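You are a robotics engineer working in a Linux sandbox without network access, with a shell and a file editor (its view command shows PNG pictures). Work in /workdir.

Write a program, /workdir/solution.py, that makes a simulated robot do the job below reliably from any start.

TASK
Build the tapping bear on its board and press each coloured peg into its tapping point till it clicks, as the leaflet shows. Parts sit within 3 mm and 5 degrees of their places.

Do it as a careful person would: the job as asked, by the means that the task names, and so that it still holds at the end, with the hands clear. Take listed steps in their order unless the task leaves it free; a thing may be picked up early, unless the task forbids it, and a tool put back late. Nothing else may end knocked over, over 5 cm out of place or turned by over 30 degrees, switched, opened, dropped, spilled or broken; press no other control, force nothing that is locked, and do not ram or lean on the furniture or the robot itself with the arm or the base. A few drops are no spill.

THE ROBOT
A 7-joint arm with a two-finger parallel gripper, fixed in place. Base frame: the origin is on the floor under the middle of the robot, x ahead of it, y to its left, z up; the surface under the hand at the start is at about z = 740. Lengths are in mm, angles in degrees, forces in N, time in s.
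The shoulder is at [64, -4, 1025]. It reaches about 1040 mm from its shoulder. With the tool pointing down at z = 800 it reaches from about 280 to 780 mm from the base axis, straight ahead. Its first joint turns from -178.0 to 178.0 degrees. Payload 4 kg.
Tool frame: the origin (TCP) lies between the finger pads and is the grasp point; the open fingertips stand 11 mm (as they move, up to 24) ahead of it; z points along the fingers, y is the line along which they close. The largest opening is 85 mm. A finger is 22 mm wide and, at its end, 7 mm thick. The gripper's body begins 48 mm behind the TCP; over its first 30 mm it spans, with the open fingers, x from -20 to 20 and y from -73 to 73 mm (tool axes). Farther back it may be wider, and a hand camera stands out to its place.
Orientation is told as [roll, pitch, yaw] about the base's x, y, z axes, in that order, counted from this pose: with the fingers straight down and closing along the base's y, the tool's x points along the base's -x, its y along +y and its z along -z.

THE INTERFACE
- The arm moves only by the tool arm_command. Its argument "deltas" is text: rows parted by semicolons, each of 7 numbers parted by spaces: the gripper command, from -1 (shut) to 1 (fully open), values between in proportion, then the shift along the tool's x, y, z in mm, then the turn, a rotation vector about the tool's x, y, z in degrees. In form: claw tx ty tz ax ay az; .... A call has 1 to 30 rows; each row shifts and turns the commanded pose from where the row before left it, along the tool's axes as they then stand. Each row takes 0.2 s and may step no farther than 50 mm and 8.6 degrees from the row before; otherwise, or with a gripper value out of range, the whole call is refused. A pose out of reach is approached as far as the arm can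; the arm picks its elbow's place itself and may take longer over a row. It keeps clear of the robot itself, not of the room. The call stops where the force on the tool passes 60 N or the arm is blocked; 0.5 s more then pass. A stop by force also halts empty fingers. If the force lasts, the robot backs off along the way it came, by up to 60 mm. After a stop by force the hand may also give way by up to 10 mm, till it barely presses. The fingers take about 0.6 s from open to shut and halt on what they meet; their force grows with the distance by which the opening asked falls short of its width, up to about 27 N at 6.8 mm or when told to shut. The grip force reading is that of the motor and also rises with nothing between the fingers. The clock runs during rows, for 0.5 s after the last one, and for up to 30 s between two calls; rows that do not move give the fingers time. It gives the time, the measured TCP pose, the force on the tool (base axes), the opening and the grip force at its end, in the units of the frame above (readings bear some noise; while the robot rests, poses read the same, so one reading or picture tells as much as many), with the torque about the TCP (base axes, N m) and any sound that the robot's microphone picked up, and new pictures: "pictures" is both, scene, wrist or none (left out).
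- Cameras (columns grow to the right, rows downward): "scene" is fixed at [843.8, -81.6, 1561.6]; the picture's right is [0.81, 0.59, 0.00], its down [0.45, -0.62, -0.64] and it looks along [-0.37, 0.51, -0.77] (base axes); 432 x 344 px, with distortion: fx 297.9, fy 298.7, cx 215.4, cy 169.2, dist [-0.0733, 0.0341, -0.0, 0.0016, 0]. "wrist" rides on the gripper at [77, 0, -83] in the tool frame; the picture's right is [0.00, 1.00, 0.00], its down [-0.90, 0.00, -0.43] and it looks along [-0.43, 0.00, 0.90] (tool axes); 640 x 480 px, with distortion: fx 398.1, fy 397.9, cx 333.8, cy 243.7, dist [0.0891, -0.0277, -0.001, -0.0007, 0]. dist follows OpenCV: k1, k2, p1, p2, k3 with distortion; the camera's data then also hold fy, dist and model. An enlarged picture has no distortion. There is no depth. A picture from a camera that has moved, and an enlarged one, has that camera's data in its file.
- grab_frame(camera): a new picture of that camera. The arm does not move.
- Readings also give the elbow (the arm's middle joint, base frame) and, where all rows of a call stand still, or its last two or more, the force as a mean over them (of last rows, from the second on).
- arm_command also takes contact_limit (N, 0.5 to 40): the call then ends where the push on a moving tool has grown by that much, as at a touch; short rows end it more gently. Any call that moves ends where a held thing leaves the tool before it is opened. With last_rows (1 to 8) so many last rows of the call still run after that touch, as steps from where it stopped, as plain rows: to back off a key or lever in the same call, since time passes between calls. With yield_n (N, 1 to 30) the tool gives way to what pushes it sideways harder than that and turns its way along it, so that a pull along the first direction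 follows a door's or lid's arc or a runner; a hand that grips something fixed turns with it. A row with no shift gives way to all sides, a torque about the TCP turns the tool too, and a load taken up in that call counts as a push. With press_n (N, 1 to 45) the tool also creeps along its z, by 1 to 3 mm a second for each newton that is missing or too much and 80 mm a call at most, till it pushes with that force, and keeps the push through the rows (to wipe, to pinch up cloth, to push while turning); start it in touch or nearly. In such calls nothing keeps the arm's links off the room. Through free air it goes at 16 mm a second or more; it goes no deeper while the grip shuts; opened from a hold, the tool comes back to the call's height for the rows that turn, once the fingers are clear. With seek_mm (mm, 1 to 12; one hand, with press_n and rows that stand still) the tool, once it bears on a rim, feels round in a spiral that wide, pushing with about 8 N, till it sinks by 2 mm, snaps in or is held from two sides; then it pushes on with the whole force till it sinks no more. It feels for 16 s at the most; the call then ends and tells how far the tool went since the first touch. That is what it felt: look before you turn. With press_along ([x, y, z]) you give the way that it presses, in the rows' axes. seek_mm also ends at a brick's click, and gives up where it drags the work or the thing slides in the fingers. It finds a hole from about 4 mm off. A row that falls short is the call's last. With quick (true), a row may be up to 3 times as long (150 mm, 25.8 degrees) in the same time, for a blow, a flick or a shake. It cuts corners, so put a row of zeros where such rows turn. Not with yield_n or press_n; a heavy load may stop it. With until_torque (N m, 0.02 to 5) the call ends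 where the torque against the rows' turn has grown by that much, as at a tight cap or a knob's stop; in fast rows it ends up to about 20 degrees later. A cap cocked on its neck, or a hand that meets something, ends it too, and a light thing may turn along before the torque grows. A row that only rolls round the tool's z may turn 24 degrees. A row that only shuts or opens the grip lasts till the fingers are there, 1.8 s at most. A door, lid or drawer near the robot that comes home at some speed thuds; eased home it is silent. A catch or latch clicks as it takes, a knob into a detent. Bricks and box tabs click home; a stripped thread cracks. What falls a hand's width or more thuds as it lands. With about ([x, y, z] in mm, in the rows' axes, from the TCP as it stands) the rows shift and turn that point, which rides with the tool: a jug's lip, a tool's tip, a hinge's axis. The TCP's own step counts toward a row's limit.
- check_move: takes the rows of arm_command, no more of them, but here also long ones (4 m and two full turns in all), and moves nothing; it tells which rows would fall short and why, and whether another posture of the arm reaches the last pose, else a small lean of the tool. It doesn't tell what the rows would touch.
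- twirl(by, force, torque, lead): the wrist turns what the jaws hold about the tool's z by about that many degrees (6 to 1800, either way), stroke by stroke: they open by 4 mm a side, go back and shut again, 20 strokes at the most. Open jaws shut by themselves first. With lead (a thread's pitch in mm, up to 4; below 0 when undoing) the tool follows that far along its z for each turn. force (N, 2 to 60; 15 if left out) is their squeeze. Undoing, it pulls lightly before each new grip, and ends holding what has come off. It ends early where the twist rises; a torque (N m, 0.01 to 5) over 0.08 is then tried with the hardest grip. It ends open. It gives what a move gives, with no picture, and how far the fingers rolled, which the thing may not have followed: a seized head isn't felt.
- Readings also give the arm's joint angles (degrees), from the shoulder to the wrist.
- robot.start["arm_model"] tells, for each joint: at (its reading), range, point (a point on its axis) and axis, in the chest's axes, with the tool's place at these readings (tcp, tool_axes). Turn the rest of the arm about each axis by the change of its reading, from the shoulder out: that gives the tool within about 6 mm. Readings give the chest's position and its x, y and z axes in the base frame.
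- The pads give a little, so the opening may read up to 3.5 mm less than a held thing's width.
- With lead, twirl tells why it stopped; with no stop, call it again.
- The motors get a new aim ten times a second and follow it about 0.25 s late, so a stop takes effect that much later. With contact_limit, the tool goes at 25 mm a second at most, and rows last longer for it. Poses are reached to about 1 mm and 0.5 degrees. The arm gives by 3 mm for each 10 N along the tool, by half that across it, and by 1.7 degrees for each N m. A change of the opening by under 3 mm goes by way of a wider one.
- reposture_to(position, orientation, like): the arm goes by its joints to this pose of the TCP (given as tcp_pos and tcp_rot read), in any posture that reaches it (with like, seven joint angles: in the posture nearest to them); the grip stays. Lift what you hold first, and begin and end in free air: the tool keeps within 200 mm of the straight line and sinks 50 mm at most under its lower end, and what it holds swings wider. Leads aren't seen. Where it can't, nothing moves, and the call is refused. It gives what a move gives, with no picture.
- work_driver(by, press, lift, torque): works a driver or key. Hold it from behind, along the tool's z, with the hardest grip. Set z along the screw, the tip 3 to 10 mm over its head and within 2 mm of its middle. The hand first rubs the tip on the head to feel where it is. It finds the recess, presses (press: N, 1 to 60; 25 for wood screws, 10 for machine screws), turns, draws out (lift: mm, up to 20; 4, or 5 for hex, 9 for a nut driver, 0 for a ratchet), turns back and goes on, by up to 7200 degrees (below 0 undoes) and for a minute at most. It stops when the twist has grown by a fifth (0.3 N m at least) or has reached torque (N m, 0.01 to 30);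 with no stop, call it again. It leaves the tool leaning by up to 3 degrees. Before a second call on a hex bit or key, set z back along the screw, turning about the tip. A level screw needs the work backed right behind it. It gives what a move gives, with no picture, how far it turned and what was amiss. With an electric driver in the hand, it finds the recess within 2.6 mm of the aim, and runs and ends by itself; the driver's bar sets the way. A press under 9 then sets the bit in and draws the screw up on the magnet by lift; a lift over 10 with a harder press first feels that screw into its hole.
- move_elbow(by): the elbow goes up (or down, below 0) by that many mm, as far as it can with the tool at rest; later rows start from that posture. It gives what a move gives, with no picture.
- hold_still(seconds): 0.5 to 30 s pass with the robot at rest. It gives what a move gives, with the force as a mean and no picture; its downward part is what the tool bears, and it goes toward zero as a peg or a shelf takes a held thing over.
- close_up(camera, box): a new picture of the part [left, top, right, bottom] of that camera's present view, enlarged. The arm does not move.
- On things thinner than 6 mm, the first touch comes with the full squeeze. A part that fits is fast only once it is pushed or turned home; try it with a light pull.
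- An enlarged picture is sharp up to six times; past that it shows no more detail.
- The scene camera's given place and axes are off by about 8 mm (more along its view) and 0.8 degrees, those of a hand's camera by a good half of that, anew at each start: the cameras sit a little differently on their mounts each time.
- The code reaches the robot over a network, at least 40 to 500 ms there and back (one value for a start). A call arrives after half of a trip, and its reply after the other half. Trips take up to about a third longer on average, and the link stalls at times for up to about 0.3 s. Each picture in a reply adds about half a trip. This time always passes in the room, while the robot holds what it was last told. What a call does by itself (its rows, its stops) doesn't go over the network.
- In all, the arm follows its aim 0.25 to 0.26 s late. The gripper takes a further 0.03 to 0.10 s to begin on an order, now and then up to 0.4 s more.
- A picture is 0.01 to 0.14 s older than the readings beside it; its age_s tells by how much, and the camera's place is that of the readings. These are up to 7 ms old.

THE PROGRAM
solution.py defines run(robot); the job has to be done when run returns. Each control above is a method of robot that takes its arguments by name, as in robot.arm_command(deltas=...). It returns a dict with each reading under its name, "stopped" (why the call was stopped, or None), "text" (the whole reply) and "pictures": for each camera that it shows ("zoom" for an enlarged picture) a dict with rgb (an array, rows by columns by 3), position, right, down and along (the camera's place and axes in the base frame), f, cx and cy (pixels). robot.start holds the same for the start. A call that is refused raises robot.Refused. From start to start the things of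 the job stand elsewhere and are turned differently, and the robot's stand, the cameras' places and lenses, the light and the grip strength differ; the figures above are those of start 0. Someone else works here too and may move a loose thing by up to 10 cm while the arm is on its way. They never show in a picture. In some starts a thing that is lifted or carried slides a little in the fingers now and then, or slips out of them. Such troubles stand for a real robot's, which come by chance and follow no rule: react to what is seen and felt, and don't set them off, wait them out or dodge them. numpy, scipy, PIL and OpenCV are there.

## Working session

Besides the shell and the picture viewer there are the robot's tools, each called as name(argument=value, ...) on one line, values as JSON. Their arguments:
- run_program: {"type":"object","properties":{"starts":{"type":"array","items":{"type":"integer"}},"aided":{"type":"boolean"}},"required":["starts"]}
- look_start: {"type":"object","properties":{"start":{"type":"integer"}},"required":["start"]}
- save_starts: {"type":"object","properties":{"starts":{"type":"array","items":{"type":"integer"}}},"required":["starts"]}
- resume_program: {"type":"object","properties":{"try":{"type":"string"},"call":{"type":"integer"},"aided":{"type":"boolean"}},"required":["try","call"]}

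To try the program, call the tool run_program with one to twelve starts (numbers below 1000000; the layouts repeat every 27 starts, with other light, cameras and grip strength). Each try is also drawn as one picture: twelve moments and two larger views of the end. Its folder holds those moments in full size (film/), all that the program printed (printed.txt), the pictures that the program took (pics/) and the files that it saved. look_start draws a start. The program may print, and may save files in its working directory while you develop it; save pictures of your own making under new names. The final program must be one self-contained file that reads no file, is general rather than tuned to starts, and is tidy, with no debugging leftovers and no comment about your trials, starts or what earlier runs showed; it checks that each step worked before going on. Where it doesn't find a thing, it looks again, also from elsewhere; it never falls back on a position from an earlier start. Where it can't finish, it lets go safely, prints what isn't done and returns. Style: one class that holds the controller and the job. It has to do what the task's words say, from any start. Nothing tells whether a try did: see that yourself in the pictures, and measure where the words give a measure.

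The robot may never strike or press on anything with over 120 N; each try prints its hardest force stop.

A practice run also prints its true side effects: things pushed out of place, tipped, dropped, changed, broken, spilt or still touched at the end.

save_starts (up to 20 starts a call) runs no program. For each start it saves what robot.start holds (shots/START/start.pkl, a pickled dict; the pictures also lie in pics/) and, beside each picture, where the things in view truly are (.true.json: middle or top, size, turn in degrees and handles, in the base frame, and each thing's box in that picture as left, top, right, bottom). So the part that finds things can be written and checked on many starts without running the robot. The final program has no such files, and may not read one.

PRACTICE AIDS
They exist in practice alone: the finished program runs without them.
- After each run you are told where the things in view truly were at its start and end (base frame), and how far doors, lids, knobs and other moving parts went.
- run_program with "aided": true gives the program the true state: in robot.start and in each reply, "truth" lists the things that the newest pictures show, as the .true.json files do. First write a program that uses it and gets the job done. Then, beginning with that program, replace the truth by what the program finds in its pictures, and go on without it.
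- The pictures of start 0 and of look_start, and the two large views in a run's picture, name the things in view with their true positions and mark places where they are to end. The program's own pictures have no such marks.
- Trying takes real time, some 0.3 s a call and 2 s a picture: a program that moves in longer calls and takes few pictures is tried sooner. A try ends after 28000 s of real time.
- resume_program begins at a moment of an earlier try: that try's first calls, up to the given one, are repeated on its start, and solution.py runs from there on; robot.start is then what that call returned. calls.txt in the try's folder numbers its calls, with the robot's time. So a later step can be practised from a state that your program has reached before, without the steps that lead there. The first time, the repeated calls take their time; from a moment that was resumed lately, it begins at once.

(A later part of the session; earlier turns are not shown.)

View /workdir/dev/m1.png

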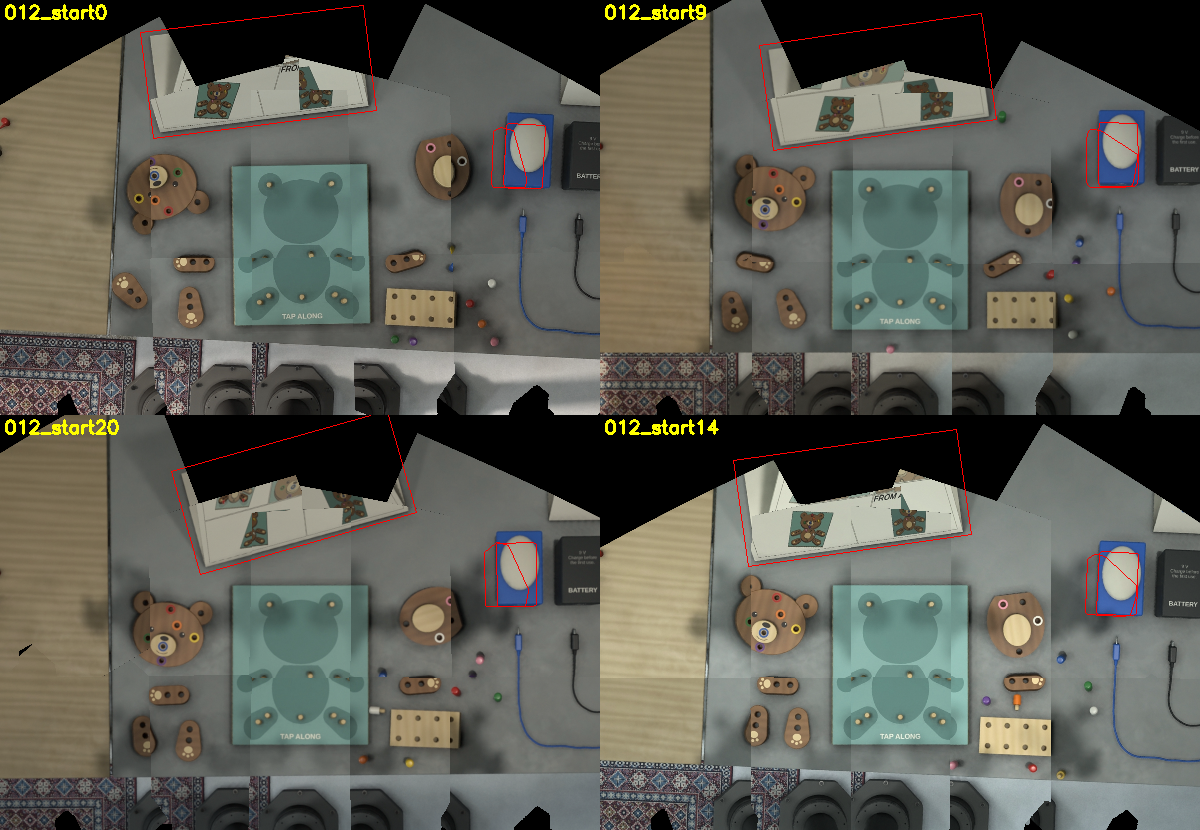

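```bash
cd /workdir && ls && cat dev/build.sh && wc -l src/*.py && cat src/a_geometry.py src/b_kit.py
```

```text
dev
pics
runs
shots
solution.py
src
src_v1
start0
#!/bin/bash
cd /workdir
python - "$@" <<'P'
import glob,sys
parts=[open(f).read().strip('\n') for f in sorted(glob.glob('src/*.py'))]
s='\n\n\n'.join(parts)+'\n'
open('dev/sol.py','w').write(s)
if 'hook' in sys.argv: open('solution.py','w').write(s+open('dev/hook.py').read())
if 'final' in sys.argv: open('solution.py','w').write(s)
P
python -m pyflakes dev/sol.py 2>/dev/null; python -c "import sys;sys.path.insert(0,'dev');import sol"
  124 src/a_geometry.py
  120 src/b_kit.py
  171 src/c_hand.py
  449 src/d_vision.py
  561 src/e_job.py
 1425 total
"""Builds the tapping bear on its board and presses the eight pegs home.

The hand camera is calibrated on the board. Every thing is found and tracked by fitting its edges
in the pictures, also while it is held. Grasps are chosen against a height map of the table and the
arm's reach; what cannot go to its place in one move is first set down in a better pose.
"""
from contextlib import suppress
from functools import cache
from itertools import product
from types import SimpleNamespace

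import cv2
import numpy as np
from scipy import fft
from scipy.spatial.transform import Rotation


# ---------------------------------------------------------------------------------------------
# Poses are 4 x 4 matrices; lengths are in mm and angles in degrees.
# ---------------------------------------------------------------------------------------------

def frame(x=0.0, y=0.0, z=0.0, yaw=0.0, pitch=0.0, roll=0.0):
    (ca, cb, cc), (sa, sb, sc) = (f(np.radians([yaw, pitch, roll])) for f in (np.cos, np.sin))
    return np.array([[ca * cb, ca * sb * sc - sa * cc, ca * sb * cc + sa * sc, x],
                     [sa * cb, sa * sb * sc + ca * cc, sa * sb * cc - ca * sc, y],
                     [-sb, cb * sc, cb * cc, z],
                     [0.0, 0.0, 0.0, 1.0]])


FINGERS_DOWN = np.diag([-1.0, 1.0, -1.0, 1.0])


def inverse(pose):
    out = np.eye(4)
    out[:3, :3] = pose[:3, :3].T
    out[:3, 3] = -pose[:3, :3].T @ pose[:3, 3]
    return out


def apply(pose, points):
    return np.asarray(points, float) @ pose[:3, :3].T + pose[:3, 3]


def raised(pose, height):
    return frame(z=height) @ pose


def nudged(pose, step, axes):
    """The pose shifted by step[:3] and turned about its own origin by step[3:], along given axes."""
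    out = pose.copy()
    out[:3, :3] = cv2.Rodrigues(axes @ np.radians(step[3:]))[0] @ pose[:3, :3]
    out[:3, 3] += axes @ step[:3]
    return out


def heading(vector):
    return np.degrees(np.arctan2(vector[1], vector[0]))


def wrap(angle):
    return (angle + 180.0) % 360.0 - 180.0


def lean(pose):
    """The angle of the pose's z axis from the vertical."""
    return np.degrees(np.arccos(np.clip(pose[2, 2], -1.0, 1.0)))


def gap(a, b):
    """The level distance between two poses."""
    return np.linalg.norm(a[:2, 3] - b[:2, 3])


def turn_between(a, b):
    return np.degrees(np.arccos(np.clip((np.trace(a[:3, :3].T @ b[:3, :3]) - 1) / 2, -1.0, 1.0)))


def unit(vectors):
    return vectors / (np.linalg.norm(vectors, axis=-1, keepdims=True) + 1e-9)


def oval(x, y, a, b=None, start=0.0, end=360.0):
    t = np.radians(np.linspace(start, end, 48, endpoint=end - start < 360))
    return np.c_[x + a * np.cos(t), y + (b or a) * np.sin(t)]


def oblong(a, b):
    return np.array([[-a, -b], [a, -b], [a, b], [-a, b]], float)


def hull(points):
    return cv2.convexHull(np.asarray(points, np.float32))[:, 0].astype(float)


def moved(pose, outline, z=0.0):
    return apply(pose, np.c_[outline, np.full(len(outline), z)])


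def inside(outline, points, margin=0.0):
    """Which points lie in a convex, counter-clockwise outline that has grown by the margin."""
    along = unit(np.roll(outline, -1, 0) - outline)
    outward = np.c_[along[:, 1], -along[:, 0]]
    return (points @ outward.T - (outline * outward).sum(1)).max(-1) < margin


def walk(outline, spacing):
    """Evenly spaced points on a closed outline (further columns ride along), with outward normals."""
    ring = np.vstack([outline, outline[:1]])
    run = np.r_[0.0, np.cumsum(np.linalg.norm(np.diff(ring[:, :2], axis=0), axis=1))]
    count = max(8, int(run[-1] / spacing))
    at = (np.arange(count) + 0.5) * run[-1] / count
    points = np.stack([np.interp(at, run, column) for column in ring.T], 1)
    along = unit(np.diff(ring[:, :2], axis=0))[np.searchsorted(run, at) - 1]
    return points, np.c_[along[:, 1], -along[:, 0]]


def paint(canvas, outline, value):
    cv2.fillConvexPoly(canvas, np.round(np.clip(outline, -2e4, 2e4) * 16).astype(np.int32), value, shift=4)


def disc(radius):
    return cv2.getStructuringElement(cv2.MORPH_ELLIPSE, (2 * int(radius) + 1,) * 2)


# ---------------------------------------------------------------------------------------------
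# The kit. A flat part is a stack of convex faces (outline, height, colour, is it a raised solid).
# ---------------------------------------------------------------------------------------------

PAINT = dict(grey=(115, 115, 112), brown=(130, 92, 66), cream=(190, 160, 110), teal=(112, 146, 136),
             shade=(85, 115, 106), hole=(45, 32, 24), black=(48, 48, 45), red=(140, 44, 42),
             orange=(195, 100, 42), yellow=(195, 160, 45), green=(46, 92, 48), blue=(50, 78, 140),
             purple=(84, 54, 110), pink=(182, 108, 120), white=(185, 180, 170))
TABLE = 740.0
BOARD_TOP, PART_TOP, KNOB_TOP = 14.0, 16.0, 28.0

# A peg's origin is the middle of its cap, and its z axis points from the stem to the cap.
PEG_RADIUS, CAP_HALF, STEM_RADIUS, PEG_FOOT = 7.4, 10.0, 4.2, 20.0
CAP, STEM = (np.vstack([np.c_[oval(0, 0, radius), np.full(48, z)] for radius, z in profile]) for profile in (
    [(PEG_RADIUS, -CAP_HALF), (PEG_RADIUS, CAP_HALF - 3.0), (6.8, CAP_HALF - 1.0), (4.8, CAP_HALF)],
    [(STEM_RADIUS - 0.7, -PEG_FOOT), (STEM_RADIUS, 1.0 - PEG_FOOT), (STEM_RADIUS, -CAP_HALF)]))

# The places on the board and the tapping points in their parts, both in the leaflet's order.
PLACES = [('body', frame(0.2, -56.7, BOARD_TOP)), ('head', frame(0.0, 74.85, BOARD_TOP)),
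          ('arm', frame(92.45, -30.05, BOARD_TOP, -24.9)), ('arm', frame(-92.55, -30.05, BOARD_TOP, 204.9)),
          ('leg', frame(79.85, -115.7, BOARD_TOP, -34.6)), ('leg', frame(-79.95, -115.7, BOARD_TOP, 214.6))]
POINTS = dict(red=('head', (-0.05, 42.9, PART_TOP)), orange=('head', (17.1, 14.6, PART_TOP)),
              yellow=('head', (54.5, -2.6, PART_TOP)), green=('head', (-42.45, -20.8, PART_TOP)),
              purple=('head', (0.0, -57.55, PART_TOP)), blue=('head', (0.0, -27.8, KNOB_TOP)),
              pink=('body', (-20.15, 44.55, PART_TOP)), white=('body', (42.6, 5.35, PART_TOP)))
STEPS = PLACES + [(colour, dict(PLACES)[part] @ frame(x, y, z + CAP_HALF))
                  for colour, (part, (x, y, z)) in POINTS.items()]
HOLES = dict(body=[(17.7, 43.6), (-0.5, -49.7)], head=[(58.4, 45.95), (-58.4, 45.95)],
             arm=[(-24.0, 0.0), (2.15, 0.0)], leg=[(-21.9, 0.0), (-0.8, 0.0)],
             block=list(product((-54.0, -18.0, 18.0, 54.0), (-19.7, 19.7))))
KNOBS = dict(body=(0.0, -7.1, 25.9, 29.9), head=(0.0, -25.75, 23.8, 20.8))


def tone(rgb):
    """Colours as log chroma (two channels) and log brightness: light and shade only shift the last."""
    logs = np.log(np.asarray(rgb, np.float32) + 8)
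    return logs @ np.array([[1, 0, 0.2], [-1, -1, 0.2], [0, 1, 0.2]], np.float32)


TONES = {name: tone(rgb) for name, rgb in PAINT.items()}


def faces_of(kind, mounted=False):
    """The faces of a part, named by its kind, or of the board, named by the tuple of the steps done on it."""
    def holes(z, radius=5.4):
        return [(oval(x, y, radius), z, 'hole', False) for x, y in HOLES[kind] if not mounted]

    def rings(z):
        return [(oval(x, y, radius), z, colour, False)
                for name, (part, (x, y, height)) in POINTS.items() if (part, height) == (kind, z)
                for radius, colour in ((9.25, name), (5.7, 'hole' if z == PART_TOP else 'cream'))]

    def paw(x):
        return [(outline, PART_TOP, 'cream', False) for outline in
                (oval(x, 0, 6.65, 8.2), oval(x + 12.05, 0, 2.9), oval(x + 9, 8.1, 2.9), oval(x + 9, -8.1, 2.9))]

    if kind == 'body':
        return ([(oval(0, 6.6, 55.2, 68.0, 126.5, 413.5), 15.1, 'brown', True)] + holes(15.3) + rings(PART_TOP)
                + [(oval(*KNOBS[kind]), 27.1, 'cream', True)])
    if kind == 'head':
        return ([(oval(x, y, 22.9), 12.6, 'brown', True) for x, y in HOLES[kind]] + holes(12.6)
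                + [(oval(0, -6.3, 72.2, 62.3), 15.1, 'brown', True)] + rings(PART_TOP)
                + [(oval(x, -1.6, 5.5), PART_TOP, 'black', False) for x in (-30.35, 30.35)]
                + [(oval(*KNOBS[kind]), 27.1, 'cream', True)] + rings(KNOB_TOP)
                + [(oval(0, -12.7, 8.0, 4.65), KNOB_TOP, 'black', False)])
    if kind == 'arm':
        return [(hull([*oval(-22, 0, 18), *oval(22, 0, 18)]), 15.1, 'brown', True)] + holes(15.3) + paw(20.35)
    if kind == 'leg':
        return ([(hull([*oval(-21.7, 0, 18.1), *oval(17.5, 0, 22.6, 24.7)]), 15.1, 'brown', True)]
                + holes(15.3) + paw(17.85))
    if kind == 'block':
        return [(oblong(70, 35), PART_TOP, 'cream', True)] + holes(15.3, 4.7)
    if kind in POINTS:
        return [(oval(0, 0, PEG_RADIUS), CAP_HALF - 0.9, kind, True)]
    faces = [(oblong(138, 158), BOARD_TOP, 'teal', True)]
    for step, (part, place) in enumerate(PLACES):
        if step not in kind:
            faces += [(moved(place, outline)[:, :2], BOARD_TOP, 'shade', False)
                      for outline, z, _, solid in faces_of(part) if solid and z < PART_TOP]
            faces += [(oval(x, y, 4.8), 27.1, 'cream', True) for x, y, _ in moved(place, HOLES[part])]
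    return faces + [(moved(STEPS[step][1], outline)[:, :2], z + STEPS[step][1][2, 3], colour, solid)
                    for step in kind for outline, z, colour, solid in faces_of(STEPS[step][0], True)]


@cache
def model_of(kind):
    """A flat thing's visible edges, with the colour step at each, its solids and a small plan view of it."""
    faces = faces_of(kind)
    edges = []
    for index, (outline, z, colour, solid) in enumerate(faces):
        points, normals = walk(outline, np.clip(np.ptp(outline, axis=0).max() / 9, 2.5, 7.0))
        beside = np.tile(TONES['grey'], (len(points), 1))
        foot = np.full(len(points), 0.9 if solid else z)
        bare = np.ones(len(points), bool)
        for other, (sheet, height, other_colour, _) in enumerate(faces):
            if other < index:
                around = inside(sheet, points + normals * 0.7)
                beside[around] = TONES[other_colour]
                foot[around] = height + 0.9 if solid else z
            elif other > index:
                bare &= ~inside(sheet, points, 0.7)
        step, wall = TONES[colour] - beside, TONES['cream' if colour == 'teal' else colour] - beside
        bare &= np.linalg.norm(step, axis=1) > 0.05
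        edges.append(np.c_[points, 0 * foot + z, step, points, foot, wall, normals, 0 * foot][bare])
    edges = np.vstack(edges)
    cell = 6.0 if isinstance(kind, tuple) else 3.0
    cells = np.ceil(np.abs(edges[:, :2]).max(0) / cell).astype(int) + 2
    plan = np.tile(TONES['grey'], (cells[1] * 8, cells[0] * 8, 1))
    for outline, _, colour, _ in faces:
        paint(plan, (outline / cell + cells) * 4 - 0.5, TONES[colour].tolist())
    solids = [np.vstack([moved(np.eye(4), outline, height) for height in (0.0, np.ceil(z))])
              for outline, z, _, solid in faces if solid]
    return SimpleNamespace(tops=edges[:, :6], feet=edges[:, 6:12], normals=edges[:, 12:], solids=solids, cell=cell,
                           top=np.ceil(faces[0][1]), radius=np.linalg.norm(edges[:, :2], axis=1).max(),
                           plan=cv2.resize(plan, None, fx=0.25, fy=0.25, interpolation=cv2.INTER_AREA))


def solids_of(kind, pose):
    """The thing as convex clouds of points."""
    return [apply(pose, cloud) for cloud in ((CAP, STEM) if kind in POINTS else model_of(kind).solids)]
```

```bash
cd /workdir && cat src/c_hand.py
```

```text
# ---------------------------------------------------------------------------------------------
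# The hand and the arm: what they can reach, what they would touch, and how they can hold a thing.
# ---------------------------------------------------------------------------------------------

SHOULDER = np.array([60.0, 0.0, 1025.0])
UPPER_ARM, FOREARM, WRIST_TO_TOOL = 420.7, 314.4, 309.5
CAMERA = np.array([77.0, 0.0, -83.0])
WIDE_OPEN = 85.0
MARGINS = (1, 4, 10)
MAP_HALF = 750


def fingertip(width):
    """How far the fingertips stand ahead of the tool point at this opening."""
    return np.sqrt(57.5 ** 2 - (width / 2 - 5.5) ** 2) - 33.2


def finger_boxes(width):
    """The fingers as boxes in the tool frame, each as its ranges along x, y and z."""
    tip, pad = fingertip(width), width / 2
    finger = [((-11, 11), (pad, pad + 7), (tip - 38, tip)), ((-7.5, 7.5), (pad, pad + 14), (tip - 38, tip - 5.5)),
              ((-19, 19), (pad, pad + 17), (-60, tip - 37)), ((-14, 14), (pad, pad + 34), (-60, tip - 43))]
    return finger + [(x, (-y[1], -y[0]), z) for x, y, z in finger]


PALM_BOXES = [((-23, 23), (-78, 78), (-103, -44)), ((-48, 48), (-48, 48), (-330, -100)),
              ((-62, -28), (-23, 23), (-123, -82)), ((62, 103), (-19, 19), (-119, -81)),
              ((0, 82), (-50, 50), (-172, -134))]


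def corners(box):
    return np.array(list(product(*box)), float)


@cache
def hand_points(width):
    """Points all over the hand's skin; they lie closest on the fingertips."""
    clouds = []
    for box in finger_boxes(width) + PALM_BOXES:
        spacing = (5, 5, 8) if box[2][1] > 0 else (14, 14, 25)
        grid = corners([np.linspace(low, high, int((high - low) / step) + 2) for (low, high), step in zip(box, spacing)])
        clouds.append(grid[np.isclose(grid[..., None], np.array(box)).any((1, 2))])
    return np.vstack(clouds).astype(np.float32)


def posture(tools):
    """With the elbow up: the wrist's distance from the shoulder, its bend, and its twist."""
    ahead = tools[..., :3, 2]
    wrist = tools[..., :3, 3] - WRIST_TO_TOOL * ahead - SHOULDER
    reach = np.linalg.norm(wrist, axis=-1, keepdims=True)
    side = unit(np.cross([0, 0, 1.0], wrist))
    along = (UPPER_ARM ** 2 - FOREARM ** 2 + reach ** 2) / (2 * reach)
    elbow = unit(wrist) * along + np.cross(unit(wrist), side) * np.sqrt(np.maximum(UPPER_ARM ** 2 - along ** 2, 0))
    forearm = unit(wrist - elbow)
    hinge = unit(np.cross(forearm, ahead))
    bend = np.degrees(np.arccos(np.clip((forearm * ahead).sum(-1), -1, 1)))
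    twist = np.degrees(np.arctan2((hinge * tools[..., :3, 0]).sum(-1), -(hinge * tools[..., :3, 1]).sum(-1)))
    return reach[..., 0], np.where((hinge * side).sum(-1) > 0.2, bend, -bend), twist


def strain(tools, slack=0.0):
    """What these tool poses cost the arm; it is endless for those that it cannot take."""
    reach, bend, twist = posture(tools)
    tilt = np.degrees(np.arccos(np.clip(-tools[..., 2, 2], -1, 1)))
    cost = (np.maximum(reach - 690, 0) / 12 + np.maximum(30 - bend, 0) / 5 + np.maximum(bend - 95, 0) / 5
            + np.maximum(np.abs(twist) - 110, 0) / 12 + np.abs(twist) / 150)
    able = ((reach < 722 + slack) & (reach > 300) & (bend > 15 - slack) & (bend < 108 + slack)
            & (np.abs(twist) < 152 + slack) & (tilt < 56 + slack))
    return np.where(able, cost, np.inf)


def relief_of(clouds, middle):
    """The heights of these solids over the table, in 1 mm cells, grown sideways by each margin."""
    corner = middle[:2] - MAP_HALF
    heights = np.zeros((2 * MAP_HALF,) * 2, np.uint8)
    for cloud in sorted(clouds, key=lambda cloud: cloud[:, 2].max()):
        paint(heights, hull(cloud[:, :2]) - corner, int(np.clip(round(cloud[:, 2].max() - TABLE), 0, 255)))
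    return SimpleNamespace(corner=corner, heights=[heights] + [cv2.dilate(heights, disc(m)) for m in MARGINS])


def height_at(relief, spot):
    column, row = np.clip(np.round(spot[:2] - relief.corner), 0, 2 * MAP_HALF - 1).astype(int)
    return TABLE + float(relief.heights[0][row, column])


def headroom(relief, poses, points):
    """How far the points, carried by each pose, stay over the relief: one row for each of its margins."""
    room = np.empty((len(relief.heights), len(poses)))
    shifted = (frame(*(0.5 - relief.corner), -TABLE) @ poses).astype(np.float32)
    for start in range(0, len(poses), 200):
        batch = shifted[start:start + 200]
        x, y, z = np.moveaxis(batch[:, :3, :3] @ points.T.astype(np.float32) + batch[:, :3, 3:], 1, 0)
        cells = np.clip(y, 0, 2 * MAP_HALF - 1).astype(int) * 2 * MAP_HALF + np.clip(x, 0, 2 * MAP_HALF - 1).astype(int)
        room[:, start:start + 200] = [(z - heights.take(cells)).min(1) for heights in relief.heights]
    return room


def toll(relief, tools, opening, hover=45.0):
    """What it costs to come straight down to each of these tool poses with this opening."""
    cost = np.maximum(strain(tools), strain(raised(tools, hover)))
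    able = np.isfinite(cost)
    tight = headroom(relief, tools[able], hand_points(round(opening))) < 0.6
    cost[able] += np.where(tight[1], np.inf, 4.0 * tight[2] + 1.0 * tight[3])
    return cost


def grip_at(contact, pitch, depth, width, aside=0.0):
    """The tool pose whose pads cover a contact frame's origin, with their lowest corner `depth` under it."""
    sine, cosine = abs(np.sin(np.radians(pitch))), np.cos(np.radians(pitch))
    across = np.clip(aside - 0.15 * pitch, -7, 7)
    behind = (depth - (11 + np.sign(pitch) * across) * sine) / cosine
    return contact @ frame(pitch=pitch) @ FINGERS_DOWN @ frame(-across, 0, behind - fingertip(width))


def grips_of(kind, pose):
    """The ways to take a thing that lies so: the tool's pose, the thing's pose in the tool, its width and a cost."""
    grips = []

    def add(thing, contact, pitches, depth, width, cost, aside=0.0):
        for pitch in pitches:
            tool = grip_at(contact, pitch, depth, width, aside)
            grips.append(SimpleNamespace(kind=kind, tool=tool, pose=inverse(tool) @ thing, width=width,
                                         cost=cost + (pitch / 15) ** 2 + 0.3 * (pitch < 0)))

    def add_slanting(peg, along, slants):
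        contact = peg @ frame(z=along, pitch=-90)
        add(peg, contact, slants, 6.0, 2 * PEG_RADIUS, 0.0)
        add(peg, contact @ frame(yaw=180), np.negative(slants), 6.0, 2 * PEG_RADIUS, 0.0)

    pitches = (0, 8, -8, 16, -16, 24, -24, 32, -32, 40, 48)
    if kind in KNOBS:
        x, y, a, b = KNOBS[kind]
        for yaw in range(0, 360, 15):
            sine, cosine = np.sin(np.radians(yaw)), np.cos(np.radians(yaw))
            add(pose, pose @ frame(x, y, 23.0, yaw), pitches, 5.4, 2 * np.hypot(a * sine, b * cosine),
                abs(y * sine) / 6 + abs(sine * cosine))
    elif kind not in POINTS:
        spots = [(x, 36.0, abs(x) / 15) for x in (0, 10, 20, -10, -20)] if kind == 'arm' else [(17.5, 49.4, 0.0)]
        for (x, width, cost), yaw in product(spots, (0, 180)):
            add(pose, pose @ frame(x, 0, 10.0, yaw), pitches, 6.5, width, cost)
            add(pose, pose @ frame(x, 0, 14.0, yaw), (0,), 2.7, width, cost + 4)
    elif lean(pose) < 45:
        for yaw in range(0, 360, 15):
            peg = frame(*pose[:3, 3], yaw)
            add(peg, raised(peg, 3), pitches, 6.0, 2 * PEG_RADIUS, 0.0)
            for aside in (5, -5):
                add(peg, raised(peg, 3), (0, 16, 32), 6.0, 2 * PEG_RADIUS, 1.5, aside)
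    elif lean(pose) < 135:
        peg = frame(*pose[:3, 3], heading(pose[:, 2]), 90)
        add_slanting(peg, 0.0, (0, 20, 35, 45, 55))
        for yaw in (90, -90):
            add(peg, peg @ frame(z=(CAP_HALF - PEG_FOOT) / 2, pitch=-90) @ frame(yaw=yaw), pitches, 6.0,
                CAP_HALF + PEG_FOOT, 10.0)
    else:
        for yaw in range(0, 360, 15):
            add_slanting(frame(*pose[:3, 3], yaw, 180), -6.5, (-40, -45, -50))
    return grips


def sweep(start, end):
    """Close-set tool poses from one to the other; the hand spins the way that the wrist allows."""
    ends = []
    for pose in (start, end):
        tilt = unit(np.cross([0, 0, -1.0], pose[:3, 2])) * np.arccos(np.clip(-pose[2, 2], -1, 1))
        spin = heading(pose[:3, 3] - SHOULDER) + posture(pose)[2]
        spin += wrap(heading(cv2.Rodrigues(-tilt)[0] @ pose[:3, 0]) - spin)
        ends.append(np.r_[pose[:3, 3], np.degrees(tilt), spin])
    change = ends[1] - ends[0]
    count = int(max(np.linalg.norm(change[:3]) / 20, np.linalg.norm(change[3:]) / 7)) + 2
    return np.array([nudged(frame(yaw=at[6] + 180) @ FINGERS_DOWN, at[:6], np.eye(3))
                     for at in np.linspace(*ends, count)])
```

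```bash
cd /workdir && cat src/d_vision.py
```

```text
# ---------------------------------------------------------------------------------------------
# Seeing: things are found in a plan view and then fitted, edge by edge, in the picture itself.
# ---------------------------------------------------------------------------------------------

FLAT = np.array([30.0, 30.0, 0.0, 0.0, 0.0, 30.0])
ANYHOW = np.array([30.0, 30.0, 15.0, 10.0, 10.0, 30.0])


def told_pose(picture):
    axes = Rotation.from_matrix(np.c_[picture['right'], picture['down'], picture['along']])
    return frame(*picture['position'], *axes.as_euler('ZYX', degrees=True))


def view_of(picture, carrier, mount, gains):
    rgb = (picture['rgb'] * gains).astype(np.float32)
    blank = np.zeros(rgb.shape[:2], np.uint8)
    return SimpleNamespace(carrier=carrier, pose=carrier @ mount, rgb=rgb, tones=tone(rgb),
                           focal=np.array([picture['f'], picture.get('fy', picture['f'])]),
                           centre=np.array([picture['cx'], picture['cy']]),
                           dist=np.array(picture.get('dist', np.zeros(5)), float),
                           free=blank + 1, wood=blank.copy(), rings=blank.copy(), distances=None)


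def altered(record, **changes):
    return SimpleNamespace(**{**vars(record), **changes})


def project(view, points):
    x, y, z = np.moveaxis(apply(inverse(view.pose), points), -1, 0)
    x, y = x / np.maximum(z, 1.0), y / np.maximum(z, 1.0)
    k1, k2, p1, p2 = view.dist[:4]
    r2 = np.minimum(x * x + y * y, 1.6)
    swell = 1 + k1 * r2 + k2 * r2 * r2
    return np.stack([x * swell + 2 * p1 * x * y + p2 * (r2 + 2 * x * x),
                     y * swell + 2 * p2 * x * y + p1 * (r2 + 2 * y * y)], -1) * view.focal + view.centre


def ground(view, pixels, height):
    """Where the rays of these pixels meet a level plane."""
    rays = cv2.undistortPoints(((np.reshape(pixels, (-1, 1, 2)) - view.centre) / view.focal), np.eye(3), view.dist)
    rays = np.c_[rays[:, 0], np.ones(len(rays))] @ view.pose[:3, :3].T
    return view.pose[:3, 3] + rays * ((height - view.pose[2, 3]) / np.minimum(rays[:, 2:], -0.05))


def sample(image, pixels, method=cv2.INTER_LINEAR):
    return cv2.remap(image, pixels.astype(np.float32), None, method)


def shown(view, pixels):
    return sample(view.free, pixels.reshape(len(pixels), -1, 2), cv2.INTER_NEAREST).reshape(pixels.shape[:-1]) > 0


def zoom(view, point):
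    """Pixels per mm at this point."""
    return view.focal[0] / max(apply(inverse(view.pose), point)[2], 20.0)


def cover(view, canvas, clouds, value, margin=0):
    """Paints what these clouds of points hide in the view."""
    for cloud in clouds:
        if apply(inverse(view.pose), cloud)[:, 2].max() > 20:
            outline = hull(np.clip(project(view, cloud), -5e3, 5e3))
            paint(canvas, outline, value)
            if margin:
                cv2.polylines(canvas, [np.round(outline).astype(np.int32)], True, value, 2 * int(margin) + 1)
    return canvas


def edges_of(view, kind, pose):
    """The edges that the thing turns to the camera: points and tangents in its frame, and colour steps."""
    eye = apply(inverse(pose), view.pose[:3, 3])
    if kind not in POINTS:
        model = model_of(kind)
        near = ((eye - model.tops[:, :3]) * model.normals).sum(1, keepdims=True) > 0
        edges = np.where(near, model.feet, model.tops)
        return edges[:, :3], np.cross([0, 0, 1], model.normals), edges[:, 3:]
    front, back = ((STEM, CAP) if eye[2] < -CAP_HALF else (CAP, STEM))
    edges, screen = [], None
    for mesh in (front, back):
        pixels = project(view, apply(pose, mesh))
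        order = cv2.convexHull(pixels.astype(np.float32), clockwise=True, returnPoints=False)[:, 0]
        rim, across = walk(np.c_[pixels[order], mesh[order]], 1.2 * zoom(view, pose[:3, 3]))
        tangents = np.c_[-across[:, 1], across[:, 0], np.zeros(len(rim))] @ (inverse(pose) @ view.pose)[:3, :3].T
        steps = np.zeros((len(rim), 3))
        keep = np.ones(len(rim), bool) if screen is None else ~inside(screen, rim[:, :2], 1.5)
        edges.append(np.c_[rim[:, 2:], tangents, steps][keep])
        screen = hull(pixels)
    edges = np.vstack(edges)
    return edges[:, :3], edges[:, 3:6], edges[:, 6:]


def match(view, kind, pose, reach):
    """Looks across each visible edge, up to `reach` mm to either side, for where it really lies."""
    points, tangents, steps = edges_of(view, kind, pose)
    pixels = project(view, apply(pose, points))
    along = unit(project(view, apply(pose, points + 0.2 * tangents)) - pixels)
    across = np.c_[-along[:, 1], along[:, 0]]
    keep = shown(view, pixels + 3 * across) & shown(view, pixels - 3 * across)
    if keep.sum() < 8:
        return None
    points, steps, pixels, across = points[keep], steps[keep], pixels[keep], across[keep]
    span = int(np.clip(reach * zoom(view, pose[:3, 3]), 2, 40))
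    offsets = np.arange(-span - 3, span + 4)
    probes = pixels[:, None] + offsets[:, None] * across[:, None]
    if kind in POINTS:
        rgb = sample(view.rgb, probes) / 100
        tones = rgb - rgb.mean(2, keepdims=True) * (0.4 if kind == 'white' else 0.85)
        steps = tones[:, :3].mean(1) - tones[:, -3:].mean(1)
    else:
        tones = sample(view.tones, probes)
    profile = (tones * (steps / np.maximum((steps ** 2).sum(1), 0.006)[:, None])[:, None]).sum(2)
    fall = (profile[:, :-4] + profile[:, 1:-3] - profile[:, 3:-1] - profile[:, 4:]) / 2
    fall *= shown(view, probes[:, :-4]) & shown(view, probes[:, 4:])
    merit = np.minimum(fall, 0.8 + 0.1 * fall) * (1 - 0.4 * (offsets[2:-2] / (span + 1)) ** 2)
    merit[:, 1:-1] *= (fall[:, 1:-1] >= fall[:, :-2]) & (fall[:, 1:-1] >= fall[:, 2:])
    best = merit[:, 1:-1].argmax(1) + 1
    before, peak, after = (fall[np.arange(len(best)), best + k] for k in (-1, 0, 1))
    offset = offsets[best + 2] + np.clip((before - after) / (2 * (before - 2 * peak + after) - 1e-6), -0.5, 0.5)
    weights = np.clip((merit[np.arange(len(best)), best] - 0.12) / 0.25, 0, 1)
    return SimpleNamespace(points=points, pixels=pixels + offset[:, None] * across, across=across,
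                           weights=weights, share=keep.mean())


def misses(view, found, pose):
    return ((project(view, apply(pose, found.points)) - found.pixels) * found.across).sum(1)


def solve(errors, weights, guess, freedom, tolerance):
    """Robust least squares; `freedom` is the spread of each unknown about zero (0 holds it fixed)."""
    guess, free = guess.copy(), np.flatnonzero(freedom)
    for _ in range(3):
        error = errors(guess)
        slopes = np.stack([(errors(guess + 0.02 * axis) - error) / 0.02 for axis in np.eye(len(guess))[free]])
        weighted = slopes * weights / (1 + (error / tolerance) ** 2) ** 2
        guess[free] -= np.linalg.solve(weighted @ slopes.T + np.diag(freedom[free] ** -2.0),
                                       weighted @ error + guess[free] / freedom[free] ** 2)
    return guess


def fit(views, kind, pose, freedom=FLAT, axes=np.eye(3), reaches=(6, 4, 2, 1.2)):
    """The pose that fits the pictures best, the share of its visible edges that agree, and the share in view."""
    def errors(step):
        return np.concatenate([misses(view, found, nudged(pose, step, axes)) for view, found in matches])

    step, scale = np.zeros(6), max(zoom(view, pose[:3, 3]) for view in views)
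    for reach in reaches:
        matches = [(view, match(view, kind, nudged(pose, step, axes), reach)) for view in views]
        matches = [(view, found) for view, found in matches if found]
        if not matches:
            return SimpleNamespace(kind=kind, pose=pose, support=0.0, share=0.0)
        weights = np.concatenate([found.weights for _, found in matches])
        step = solve(errors, weights, step, freedom, max(0.7 * reach * scale, 1.2))
    return SimpleNamespace(kind=kind, pose=nudged(pose, step, axes), share=max(found.share for _, found in matches),
                           support=(weights * (np.abs(errors(step)) < max(0.9 * scale, 1.1))).mean())


def plan_view(view, height, cell, radius, unseen):
    """The picture laid on a level plane, and the place of its first cell."""
    rows, columns = view.free.shape
    spots = ground(view, corners(((0, columns), (0, rows))), height)[:, :2]
    low = np.maximum(spots.min(0), view.pose[:2, 3] - radius) - 40
    high = np.minimum(spots.max(0), view.pose[:2, 3] + radius) + 40
    x, y = np.meshgrid(np.arange(low[0], high[0], cell), np.arange(low[1], high[1], cell))
    pixels = project(view, np.dstack([x, y, 0 * x + height]))
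    blur = max(0.4 * cell * view.focal[0] / (view.pose[2, 3] - height), 0.5)
    plan = sample(cv2.GaussianBlur(view.tones, (0, 0), blur), pixels)
    plan[~shown(view, pixels)] = unseen
    return plan, low


def spot_parts(view, kind, floor=TABLE, radius=420, count=4):
    """Poses at which a flat part may lie, the likeliest first."""
    model = model_of(kind)
    plan, low = plan_view(view, floor + model.top, model.cell, radius,
                          [*TONES['grey'][:2], np.median(view.tones[::8, ::8, 2])])
    half = int(model.radius / model.cell) + 3
    window = (2 * half + 1,) * 2
    spread = cv2.blur((plan ** 2).sum(2), window) - (cv2.blur(plan, window) ** 2).sum(2)
    size = [fft.next_fast_len(side + 2 * half, True) for side in spread.shape]
    spectrum = fft.rfft2(cv2.copyMakeBorder(plan, *[half] * 4, cv2.BORDER_REPLICATE), size, (0, 1))
    middle = (np.array(model.plan.shape[1::-1]) - 1) / 2
    yaws, scores, poses = np.arange(0, 360, 7.5), [], []
    for yaw in yaws:
        turn = cv2.getRotationMatrix2D(tuple(middle), -yaw, 1.0)
        turn[:, 2] += half - middle
        pattern = cv2.warpAffine(model.plan, turn, window, borderMode=cv2.BORDER_REPLICATE)
        mask = cv2.dilate((np.abs(pattern - TONES['grey']).sum(2) > 0.05).astype(np.uint8), disc(2))
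        pattern = (pattern - pattern[mask > 0].mean(0)) * mask[..., None]
        score = fft.irfft2((spectrum * fft.rfft2(pattern / np.linalg.norm(pattern), size, (0, 1)).conj()).sum(2), size)
        scores.append(score[:len(plan), :plan.shape[1]])
    scores = np.array(scores) / np.sqrt(spread + 0.03)
    for _ in range(count):
        index, row, column = np.unravel_index(scores.argmax(), scores.shape)
        poses.append(frame(*(low + np.array([column, row]) * model.cell), floor, yaws[index]))
        alike = np.abs(wrap(yaws - yaws[index])) < 40
        scores[alike, max(row - 7, 0):row + 8, max(column - 7, 0):column + 8] = -np.inf
    return poses


def likeness(view, name):
    """How surely each pixel's hue is that of this peg (or of wood) and of nothing else in the kit."""
    if view.distances is None:
        groups = {peg: (peg,) for peg in POINTS} | dict(white=('grey',), teal=('teal',), wood=('cream', 'brown'))
        view.distances = {group: np.min([cv2.magnitude(*cv2.split(view.tones[..., :2] - TONES[colour][:2]))
                                         for colour in colours], 0) for group, colours in groups.items()}
    rest = np.min([distance for other, distance in view.distances.items() if other != name], 0)
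    return np.clip(3 * rest / (rest + view.distances[name] + 1e-6) - 1, 0, 1)


def peg_looks(view, colour):
    """How much each pixel looks like this peg's cap, and how much like its stem."""
    scale = min(view.focal[0] / (view.pose[2, 3] - TABLE - 20), 3.0)
    cap = likeness(view, colour)
    if colour == 'white':
        light = cv2.GaussianBlur(view.tones[..., 2], (0, 0), 0.8)
        around = cv2.morphologyEx(light, cv2.MORPH_OPEN, np.ones((2 * int(13 * scale) + 1,) * 2, np.uint8))
        plain = np.median(light[cap > 0.8][::7]) if cap.mean() > 0.1 else 0.0
        cap = cap * np.clip((light - np.maximum(around, plain - 0.1) - 0.04) / 0.2, 0, 1)
    if colour == 'pink':
        cap = cap * (1 - cv2.dilate(cv2.blur(likeness(view, 'red'), (3, 3)), disc(3 * scale)))
    cap = cv2.morphologyEx(cap * (view.free > 0) * (view.rings == 0),
                           cv2.MORPH_CLOSE, disc(5 * scale))
    if colour in ('red', 'orange', 'yellow'):
        cap = cv2.dilate(cap, disc(1))
    stem = np.where(view.wood > 0, 0.3, likeness(view, 'wood')) * (1 - cv2.dilate(cap, disc(1)))
    return np.dstack([cap, stem * (view.free > 0)]).astype(np.float32)


def spot_pegs(view, looks, count=4):
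    """Places at which the view shows a blob of a cap's colour and size."""
    plan, low = plan_view(altered(view, tones=looks), TABLE + 15, 2.0, 420, 0.0)
    plan = cv2.morphologyEx(plan[..., 0], cv2.MORPH_TOPHAT, disc(7))
    blobs = cv2.GaussianBlur(plan, (0, 0), 2.2) - cv2.GaussianBlur(plan, (0, 0), 7.0)
    rows, columns = np.nonzero((blobs > 0.22) & (blobs == cv2.dilate(blobs, disc(7))))
    return [low + 2.0 * np.array([columns[i], rows[i]]) for i in np.argsort(-blobs[rows, columns])[:count]]


def peg_overlap(view, looks, colour, pose, shifts):
    """For each shift of the peg: the area that it shares with its looks, and the mean of the two areas."""
    scale = zoom(view, pose[:3, 3])
    shrink = min(1.0, 1.5 / scale)
    middle = project(view, pose[:3, 3])
    places = (project(view, pose[:3, 3] + shifts) - middle) * shrink
    half, slack = int(30 * scale * shrink), int(min(np.abs(places).max() + 2, 120))
    cap, stem, lit = np.zeros((3, 2 * half + 1, 2 * half + 1), np.float32)
    skin = apply(pose, CAP)
    for canvas, cloud in ((cap, skin), (stem, apply(pose, STEM)), (lit, skin[skin[:, 2] > skin[:, 2].max() - 8])):
        paint(canvas, hull((project(view, cloud) - middle) * shrink + half), 1.0)
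    stem *= 1 - cap
    around = cv2.dilate(cap + stem, disc(5 * scale * shrink))
    if colour == 'white':
        around, cap = around - 0.7 * (cap - lit), lit + 0.3 * (cap - lit)
    span = np.arange(-half - slack, half + slack + 1) / shrink
    patch = sample(looks, np.dstack(np.meshgrid(span, span)) + middle)
    on_cap, on_stem, near = (sample(cv2.matchTemplate(patch[..., channel], pattern, cv2.TM_CCORR), places + slack)
                             for channel, pattern in ((0, cap), (1, stem), (0, around)))
    return on_cap + on_stem, (cap.sum() + near + 0.6 * stem.sum() + 1.4 * on_stem) / 2 - 0.15 * on_stem


def place_peg(views, looks, colour, spot, floor, reach):
    """The peg's resting pose near a spot: on its stem, on its head or on its side, as the views show it."""
    span = np.linspace(-reach, reach, 41)
    shifts = np.dstack([*np.meshgrid(span, span), np.zeros((41, 41))])
    rests = ([frame(z=PEG_FOOT), frame(z=CAP_HALF, roll=180)]
             + [frame(z=PEG_RADIUS, yaw=yaw, pitch=90) for yaw in range(0, 360, 15)])
    options = []
    for rest in rests:
        pose = frame(*spot[:2], floor) @ rest
        shared, whole = np.sum([peg_overlap(*pair, colour, pose, shifts) for pair in zip(views, looks)], 0)
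        scores = shared / whole - 0.05 * (lean(pose) > 45)
        options.append((scores.max(), frame(*shifts.reshape(-1, 3)[scores.argmax()]) @ pose))
    score, pose = max(options, key=lambda option: option[0])
    found = fit(views, colour, pose, np.array([1.5, 1.5, 0, 0, 0, 8.0 * (45 < lean(pose) < 135)]), reaches=(2, 1.5))
    return altered(found, score=score)


def in_sight(view, point, radius):
    """Whether the view shows the whole of a level square round the point."""
    return shown(view, project(view, point + corners(((-radius, 0, radius), (-radius, 0, radius), (0,))))).all()


def loose_thing(kind, pose):
    """A thing that is only believed to be at this pose."""
    return SimpleNamespace(kind=kind, pose=pose, merit=0.0)


def on_ray(view, point, height):
    """The point at that height which the view shows in the same spot as this one."""
    eye = view.pose[:3, 3]
    return eye + (point - eye) * (height - eye[2]) / (point[2] - eye[2])


def find_parts(views, kind, perched):
    """Sightings of a flat part on the table and, if it may be perched, also askew on top of other things."""
    sightings = []
    for view in views:
        for pose in spot_parts(view, kind, count=6 if kind in ('arm', 'leg') else 3):
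            if any(gap(pose, found.pose) < 10 and found.merit > 0.85 for found in sightings):
                continue
            top = pose[:3, 3] + [0, 0, PART_TOP]
            showing = [other for other in views if other is view or in_sight(other, top, 25)]
            for lift in (0, 7, 18, 30) if perched else (0,):
                start = frame(*(on_ray(view, top, top[2] + lift) - top)) @ pose
                freedom = ANYHOW if lift else FLAT
                found = fit([view], kind, start, freedom)
                if found.support > 0.4 and found.share > 0.6:
                    found = fit(showing, kind, found.pose, freedom, reaches=(5, 3, 1.5, 1.2))
                    if found.support > 0.55 and TABLE - 2 < found.pose[2, 3] < TABLE + 50:
                        sightings.append(altered(found, merit=found.support - 0.08 * bool(lift)))
                    if found.support > 0.88:
                        break
    return sightings


def find_pegs(views, colour, floors, board):
    """Sightings of a peg on the table or on whatever the relief of floors holds."""
    looks = [peg_looks(view, colour) for view in views]
    tried, sightings = [], []
    for index, view in enumerate(views):
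        for spot, lift in product(spot_pegs(view, looks[index]), (0, BOARD_TOP, BOARD_TOP + PART_TOP, 42)):
            spot = on_ray(view, np.r_[spot, TABLE + 15], TABLE + lift + (10 if lift else 15))
            floor = height_at(floors, spot)
            if (abs(floor - TABLE - lift) > 3 or apply(inverse(board), spot)[1] < -240
                    or any(np.linalg.norm(spot - other) < 12 for other in tried)):
                continue
            tried.append(spot)
            showing = [k for k, other in enumerate(views) if k == index or in_sight(other, spot, 14)]
            showing = sorted(showing, key=lambda k: np.linalg.norm(views[k].pose[:3, 3] - spot))[:3]
            found = place_peg([views[k] for k in showing], [looks[k] for k in showing], colour, spot, floor, 12)
            sightings.append(altered(found, merit=found.score * (0.6 + 0.4 * found.support) - 0.1 * (len(showing) < 2)))
    return [found for found in sightings if found.merit > 0.4]


def refind(view, thing):
    """A known thing's pose, touched up in one close view; the support is low if the thing has gone."""
    if thing.kind not in POINTS:
        return fit([view], thing.kind, thing.pose, np.array([2, 2, 0, 0, 0, 2.0]), reaches=(3, 1.5, 1.2))
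    found = fit([view], thing.kind, thing.pose, np.array([1.0, 1.0, 0, 0, 0, 0]), reaches=(2, 1.5, 1.2))
    pose = found.pose if found.support > 0.7 and gap(found.pose, thing.pose) < 3 else thing.pose
    shared, whole = peg_overlap(view, peg_looks(view, thing.kind), thing.kind, pose, np.zeros((1, 1, 3)))
    return altered(found, pose=pose, support=max((shared / whole).item(), found.support - 0.2))


def fit_held(view, kind, pose):
    """The held thing, searched for ever farther from the pose that it should have in the tool frame."""
    if kind in POINTS:
        freedom, reaches, shifts = np.array([0.5, 0.3, 0.5, 0, 2.0, 0]), (3, 2, 1.2), product((0, 4, -4), (0, 4, -4))
    else:
        freedom, reaches, shifts = np.array([2, 1, 2, 2, 4, 3.0]), (6, 4, 2, 1.2), product((0, 8, -8), (0, 6))
    best = None
    for (x, z), pitch in product(shifts, (0, 10, -10, 20, -20, 35, -35)):
        found = fit([view], kind, view.carrier @ frame(x, 0, z, pitch=pitch) @ pose, freedom, view.carrier[:3, :3], reaches)
        found.merit = found.support * min(found.share / 0.2, 1) - 0.1 * bool(x or z or pitch)
        best = found if best is None or found.merit > best.merit else best
        if best.merit > 0.8:
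            break
    return best


def stands_at(views, colour, pose):
    """Whether every view that shows the spot has the peg's colour where its cap would hide the part behind it."""
    shares = []
    for view in views:
        cap = cover(view, np.zeros_like(view.free), [apply(pose, CAP)], 1)
        cap = cover(view, cap, [moved(pose, oval(0, 0, 10.5), -CAP_HALF)], 0) * view.free > 0
        if cap.sum() > 25:
            shares.append(likeness(view, colour)[cap].mean())
    return bool(shares) and min(shares) > 0.4


def clutter(views, poses, points, own):
    """For each pose, the share of its points at which no view shows bare table, apart from a thing's own solids."""
    spots = poses[:, None, :3, 3] + points @ poses[:, :3, :3].transpose(0, 2, 1)
    bare = np.any([inside(hull(cloud[:, :2]), spots[..., :2], 8) for cloud in own], 0)
    for view in views if len(poses) else []:
        pixels = project(view, spots)
        tones = sample(cv2.blur(view.tones, (3, 3)), pixels) - [*TONES['grey'][:2], np.median(view.tones[::8, ::8, 2])]
        bare |= shown(view, pixels) & (np.abs(tones) < [0.15, 0.15, 0.4]).all(-1)
    return 1 - bare.mean(1)


def find_leaflet(views, board):
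    """The standing leaflet as a stair of slabs, from the bright line of its lower edge behind the board."""
    x, y = np.meshgrid(np.arange(-450, 451, 3.0), np.arange(150, 340, 3.0))
    options = []
    for yaw in range(-30, 31, 2):
        axes = board @ frame(yaw=yaw)
        rises, counts = 0.0, 0.0
        for view in views:
            pixels = project(view, apply(axes, np.dstack([x, y, 0 * x])))
            light, seen = sample(view.tones, pixels)[..., 2], shown(view, pixels)
            seen = seen[4:] & seen[:-4]
            rises, counts = rises + np.clip(light[4:] - light[:-4], -0.1, 0.25) * seen, counts + seen
        scores = cv2.blur((rises - 0.08 * counts) / np.maximum(counts, 1), (140, 2), borderType=cv2.BORDER_CONSTANT)
        row, column = np.unravel_index(scores.argmax(), scores.shape)
        options.append((scores.max(), axes @ frame(x[0, column], y[row + 1, 0])))
    score, edge = max(options, key=lambda option: option[0])
    if score < 0.05:
        return []
    return [apply(edge, corners(((-225, 225), (0.42 * (height - 15) - 8, 205), (height,))))
            for height in range(15, 271, 15)]


def find_boxes(views):
    """The large blue things beside the work, as solids."""
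    boxes = []
    for view in views:
        plan, low = plan_view(altered(view, tones=likeness(view, 'blue')), TABLE + 50, 3.0, 250, 0.0)
        blue = cv2.morphologyEx((plan > 0.5).astype(np.uint8), cv2.MORPH_OPEN, disc(1))
        for outline in cv2.findContours(blue, cv2.RETR_EXTERNAL, cv2.CHAIN_APPROX_SIMPLE)[0]:
            if cv2.contourArea(outline) > 200:
                boxes.append(moved(np.eye(4), low + 3.0 * outline[:, 0], TABLE + 65))
    return boxes


def calibrate(views, board, mount):
    """The hand camera's true place on its mount, and the board's pose, from several views of the board."""
    freedom = np.array([5, 5, 6, 0.6, 0.6, 0.6, 50, 50, 0, 0, 0, 20.0])

    def guess(step):
        return mount @ nudged(np.eye(4), step[:6], np.eye(3)), nudged(board, step[6:], np.eye(3))

    def errors(step):
        camera, pose = guess(step)
        return np.concatenate([misses(altered(view, pose=view.carrier @ camera), found, pose)
                               for view, found in zip(views, matches)])

    for view in views:
        view.board = fit([view], (), board, ANYHOW, reaches=(14, 10, 6, 3, 2))
    views = [view for view in views if view.board.support > 0.5]
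    if len(views) < 4:
        raise RuntimeError('too few views show the board')
    matches = [match(view, (), view.board.pose, 1.2) for view in views]
    step = np.zeros(12)
    for tolerance in (50, 10, 3, 1):
        step = solve(errors, np.concatenate([found.weights for found in matches]), step, freedom, tolerance)
    if np.median(np.abs(errors(step))) > 0.8:
        raise RuntimeError('the views of the board do not agree')
    return guess(step)


def white_balance(view, board):
    """The gains that give the board its known colour."""
    spots = [(x, y) for x in np.arange(-125, 126, 10) for y in np.arange(-145, 146, 10)]
    pixels = project(view, moved(board, np.array(spots, float), BOARD_TOP))
    colours = sample(view.rgb, pixels[None])[0][shown(view, pixels)]
    gains = np.median(np.array(PAINT['teal']) / np.maximum(colours, 1), axis=0)
    return gains / gains[1]
```

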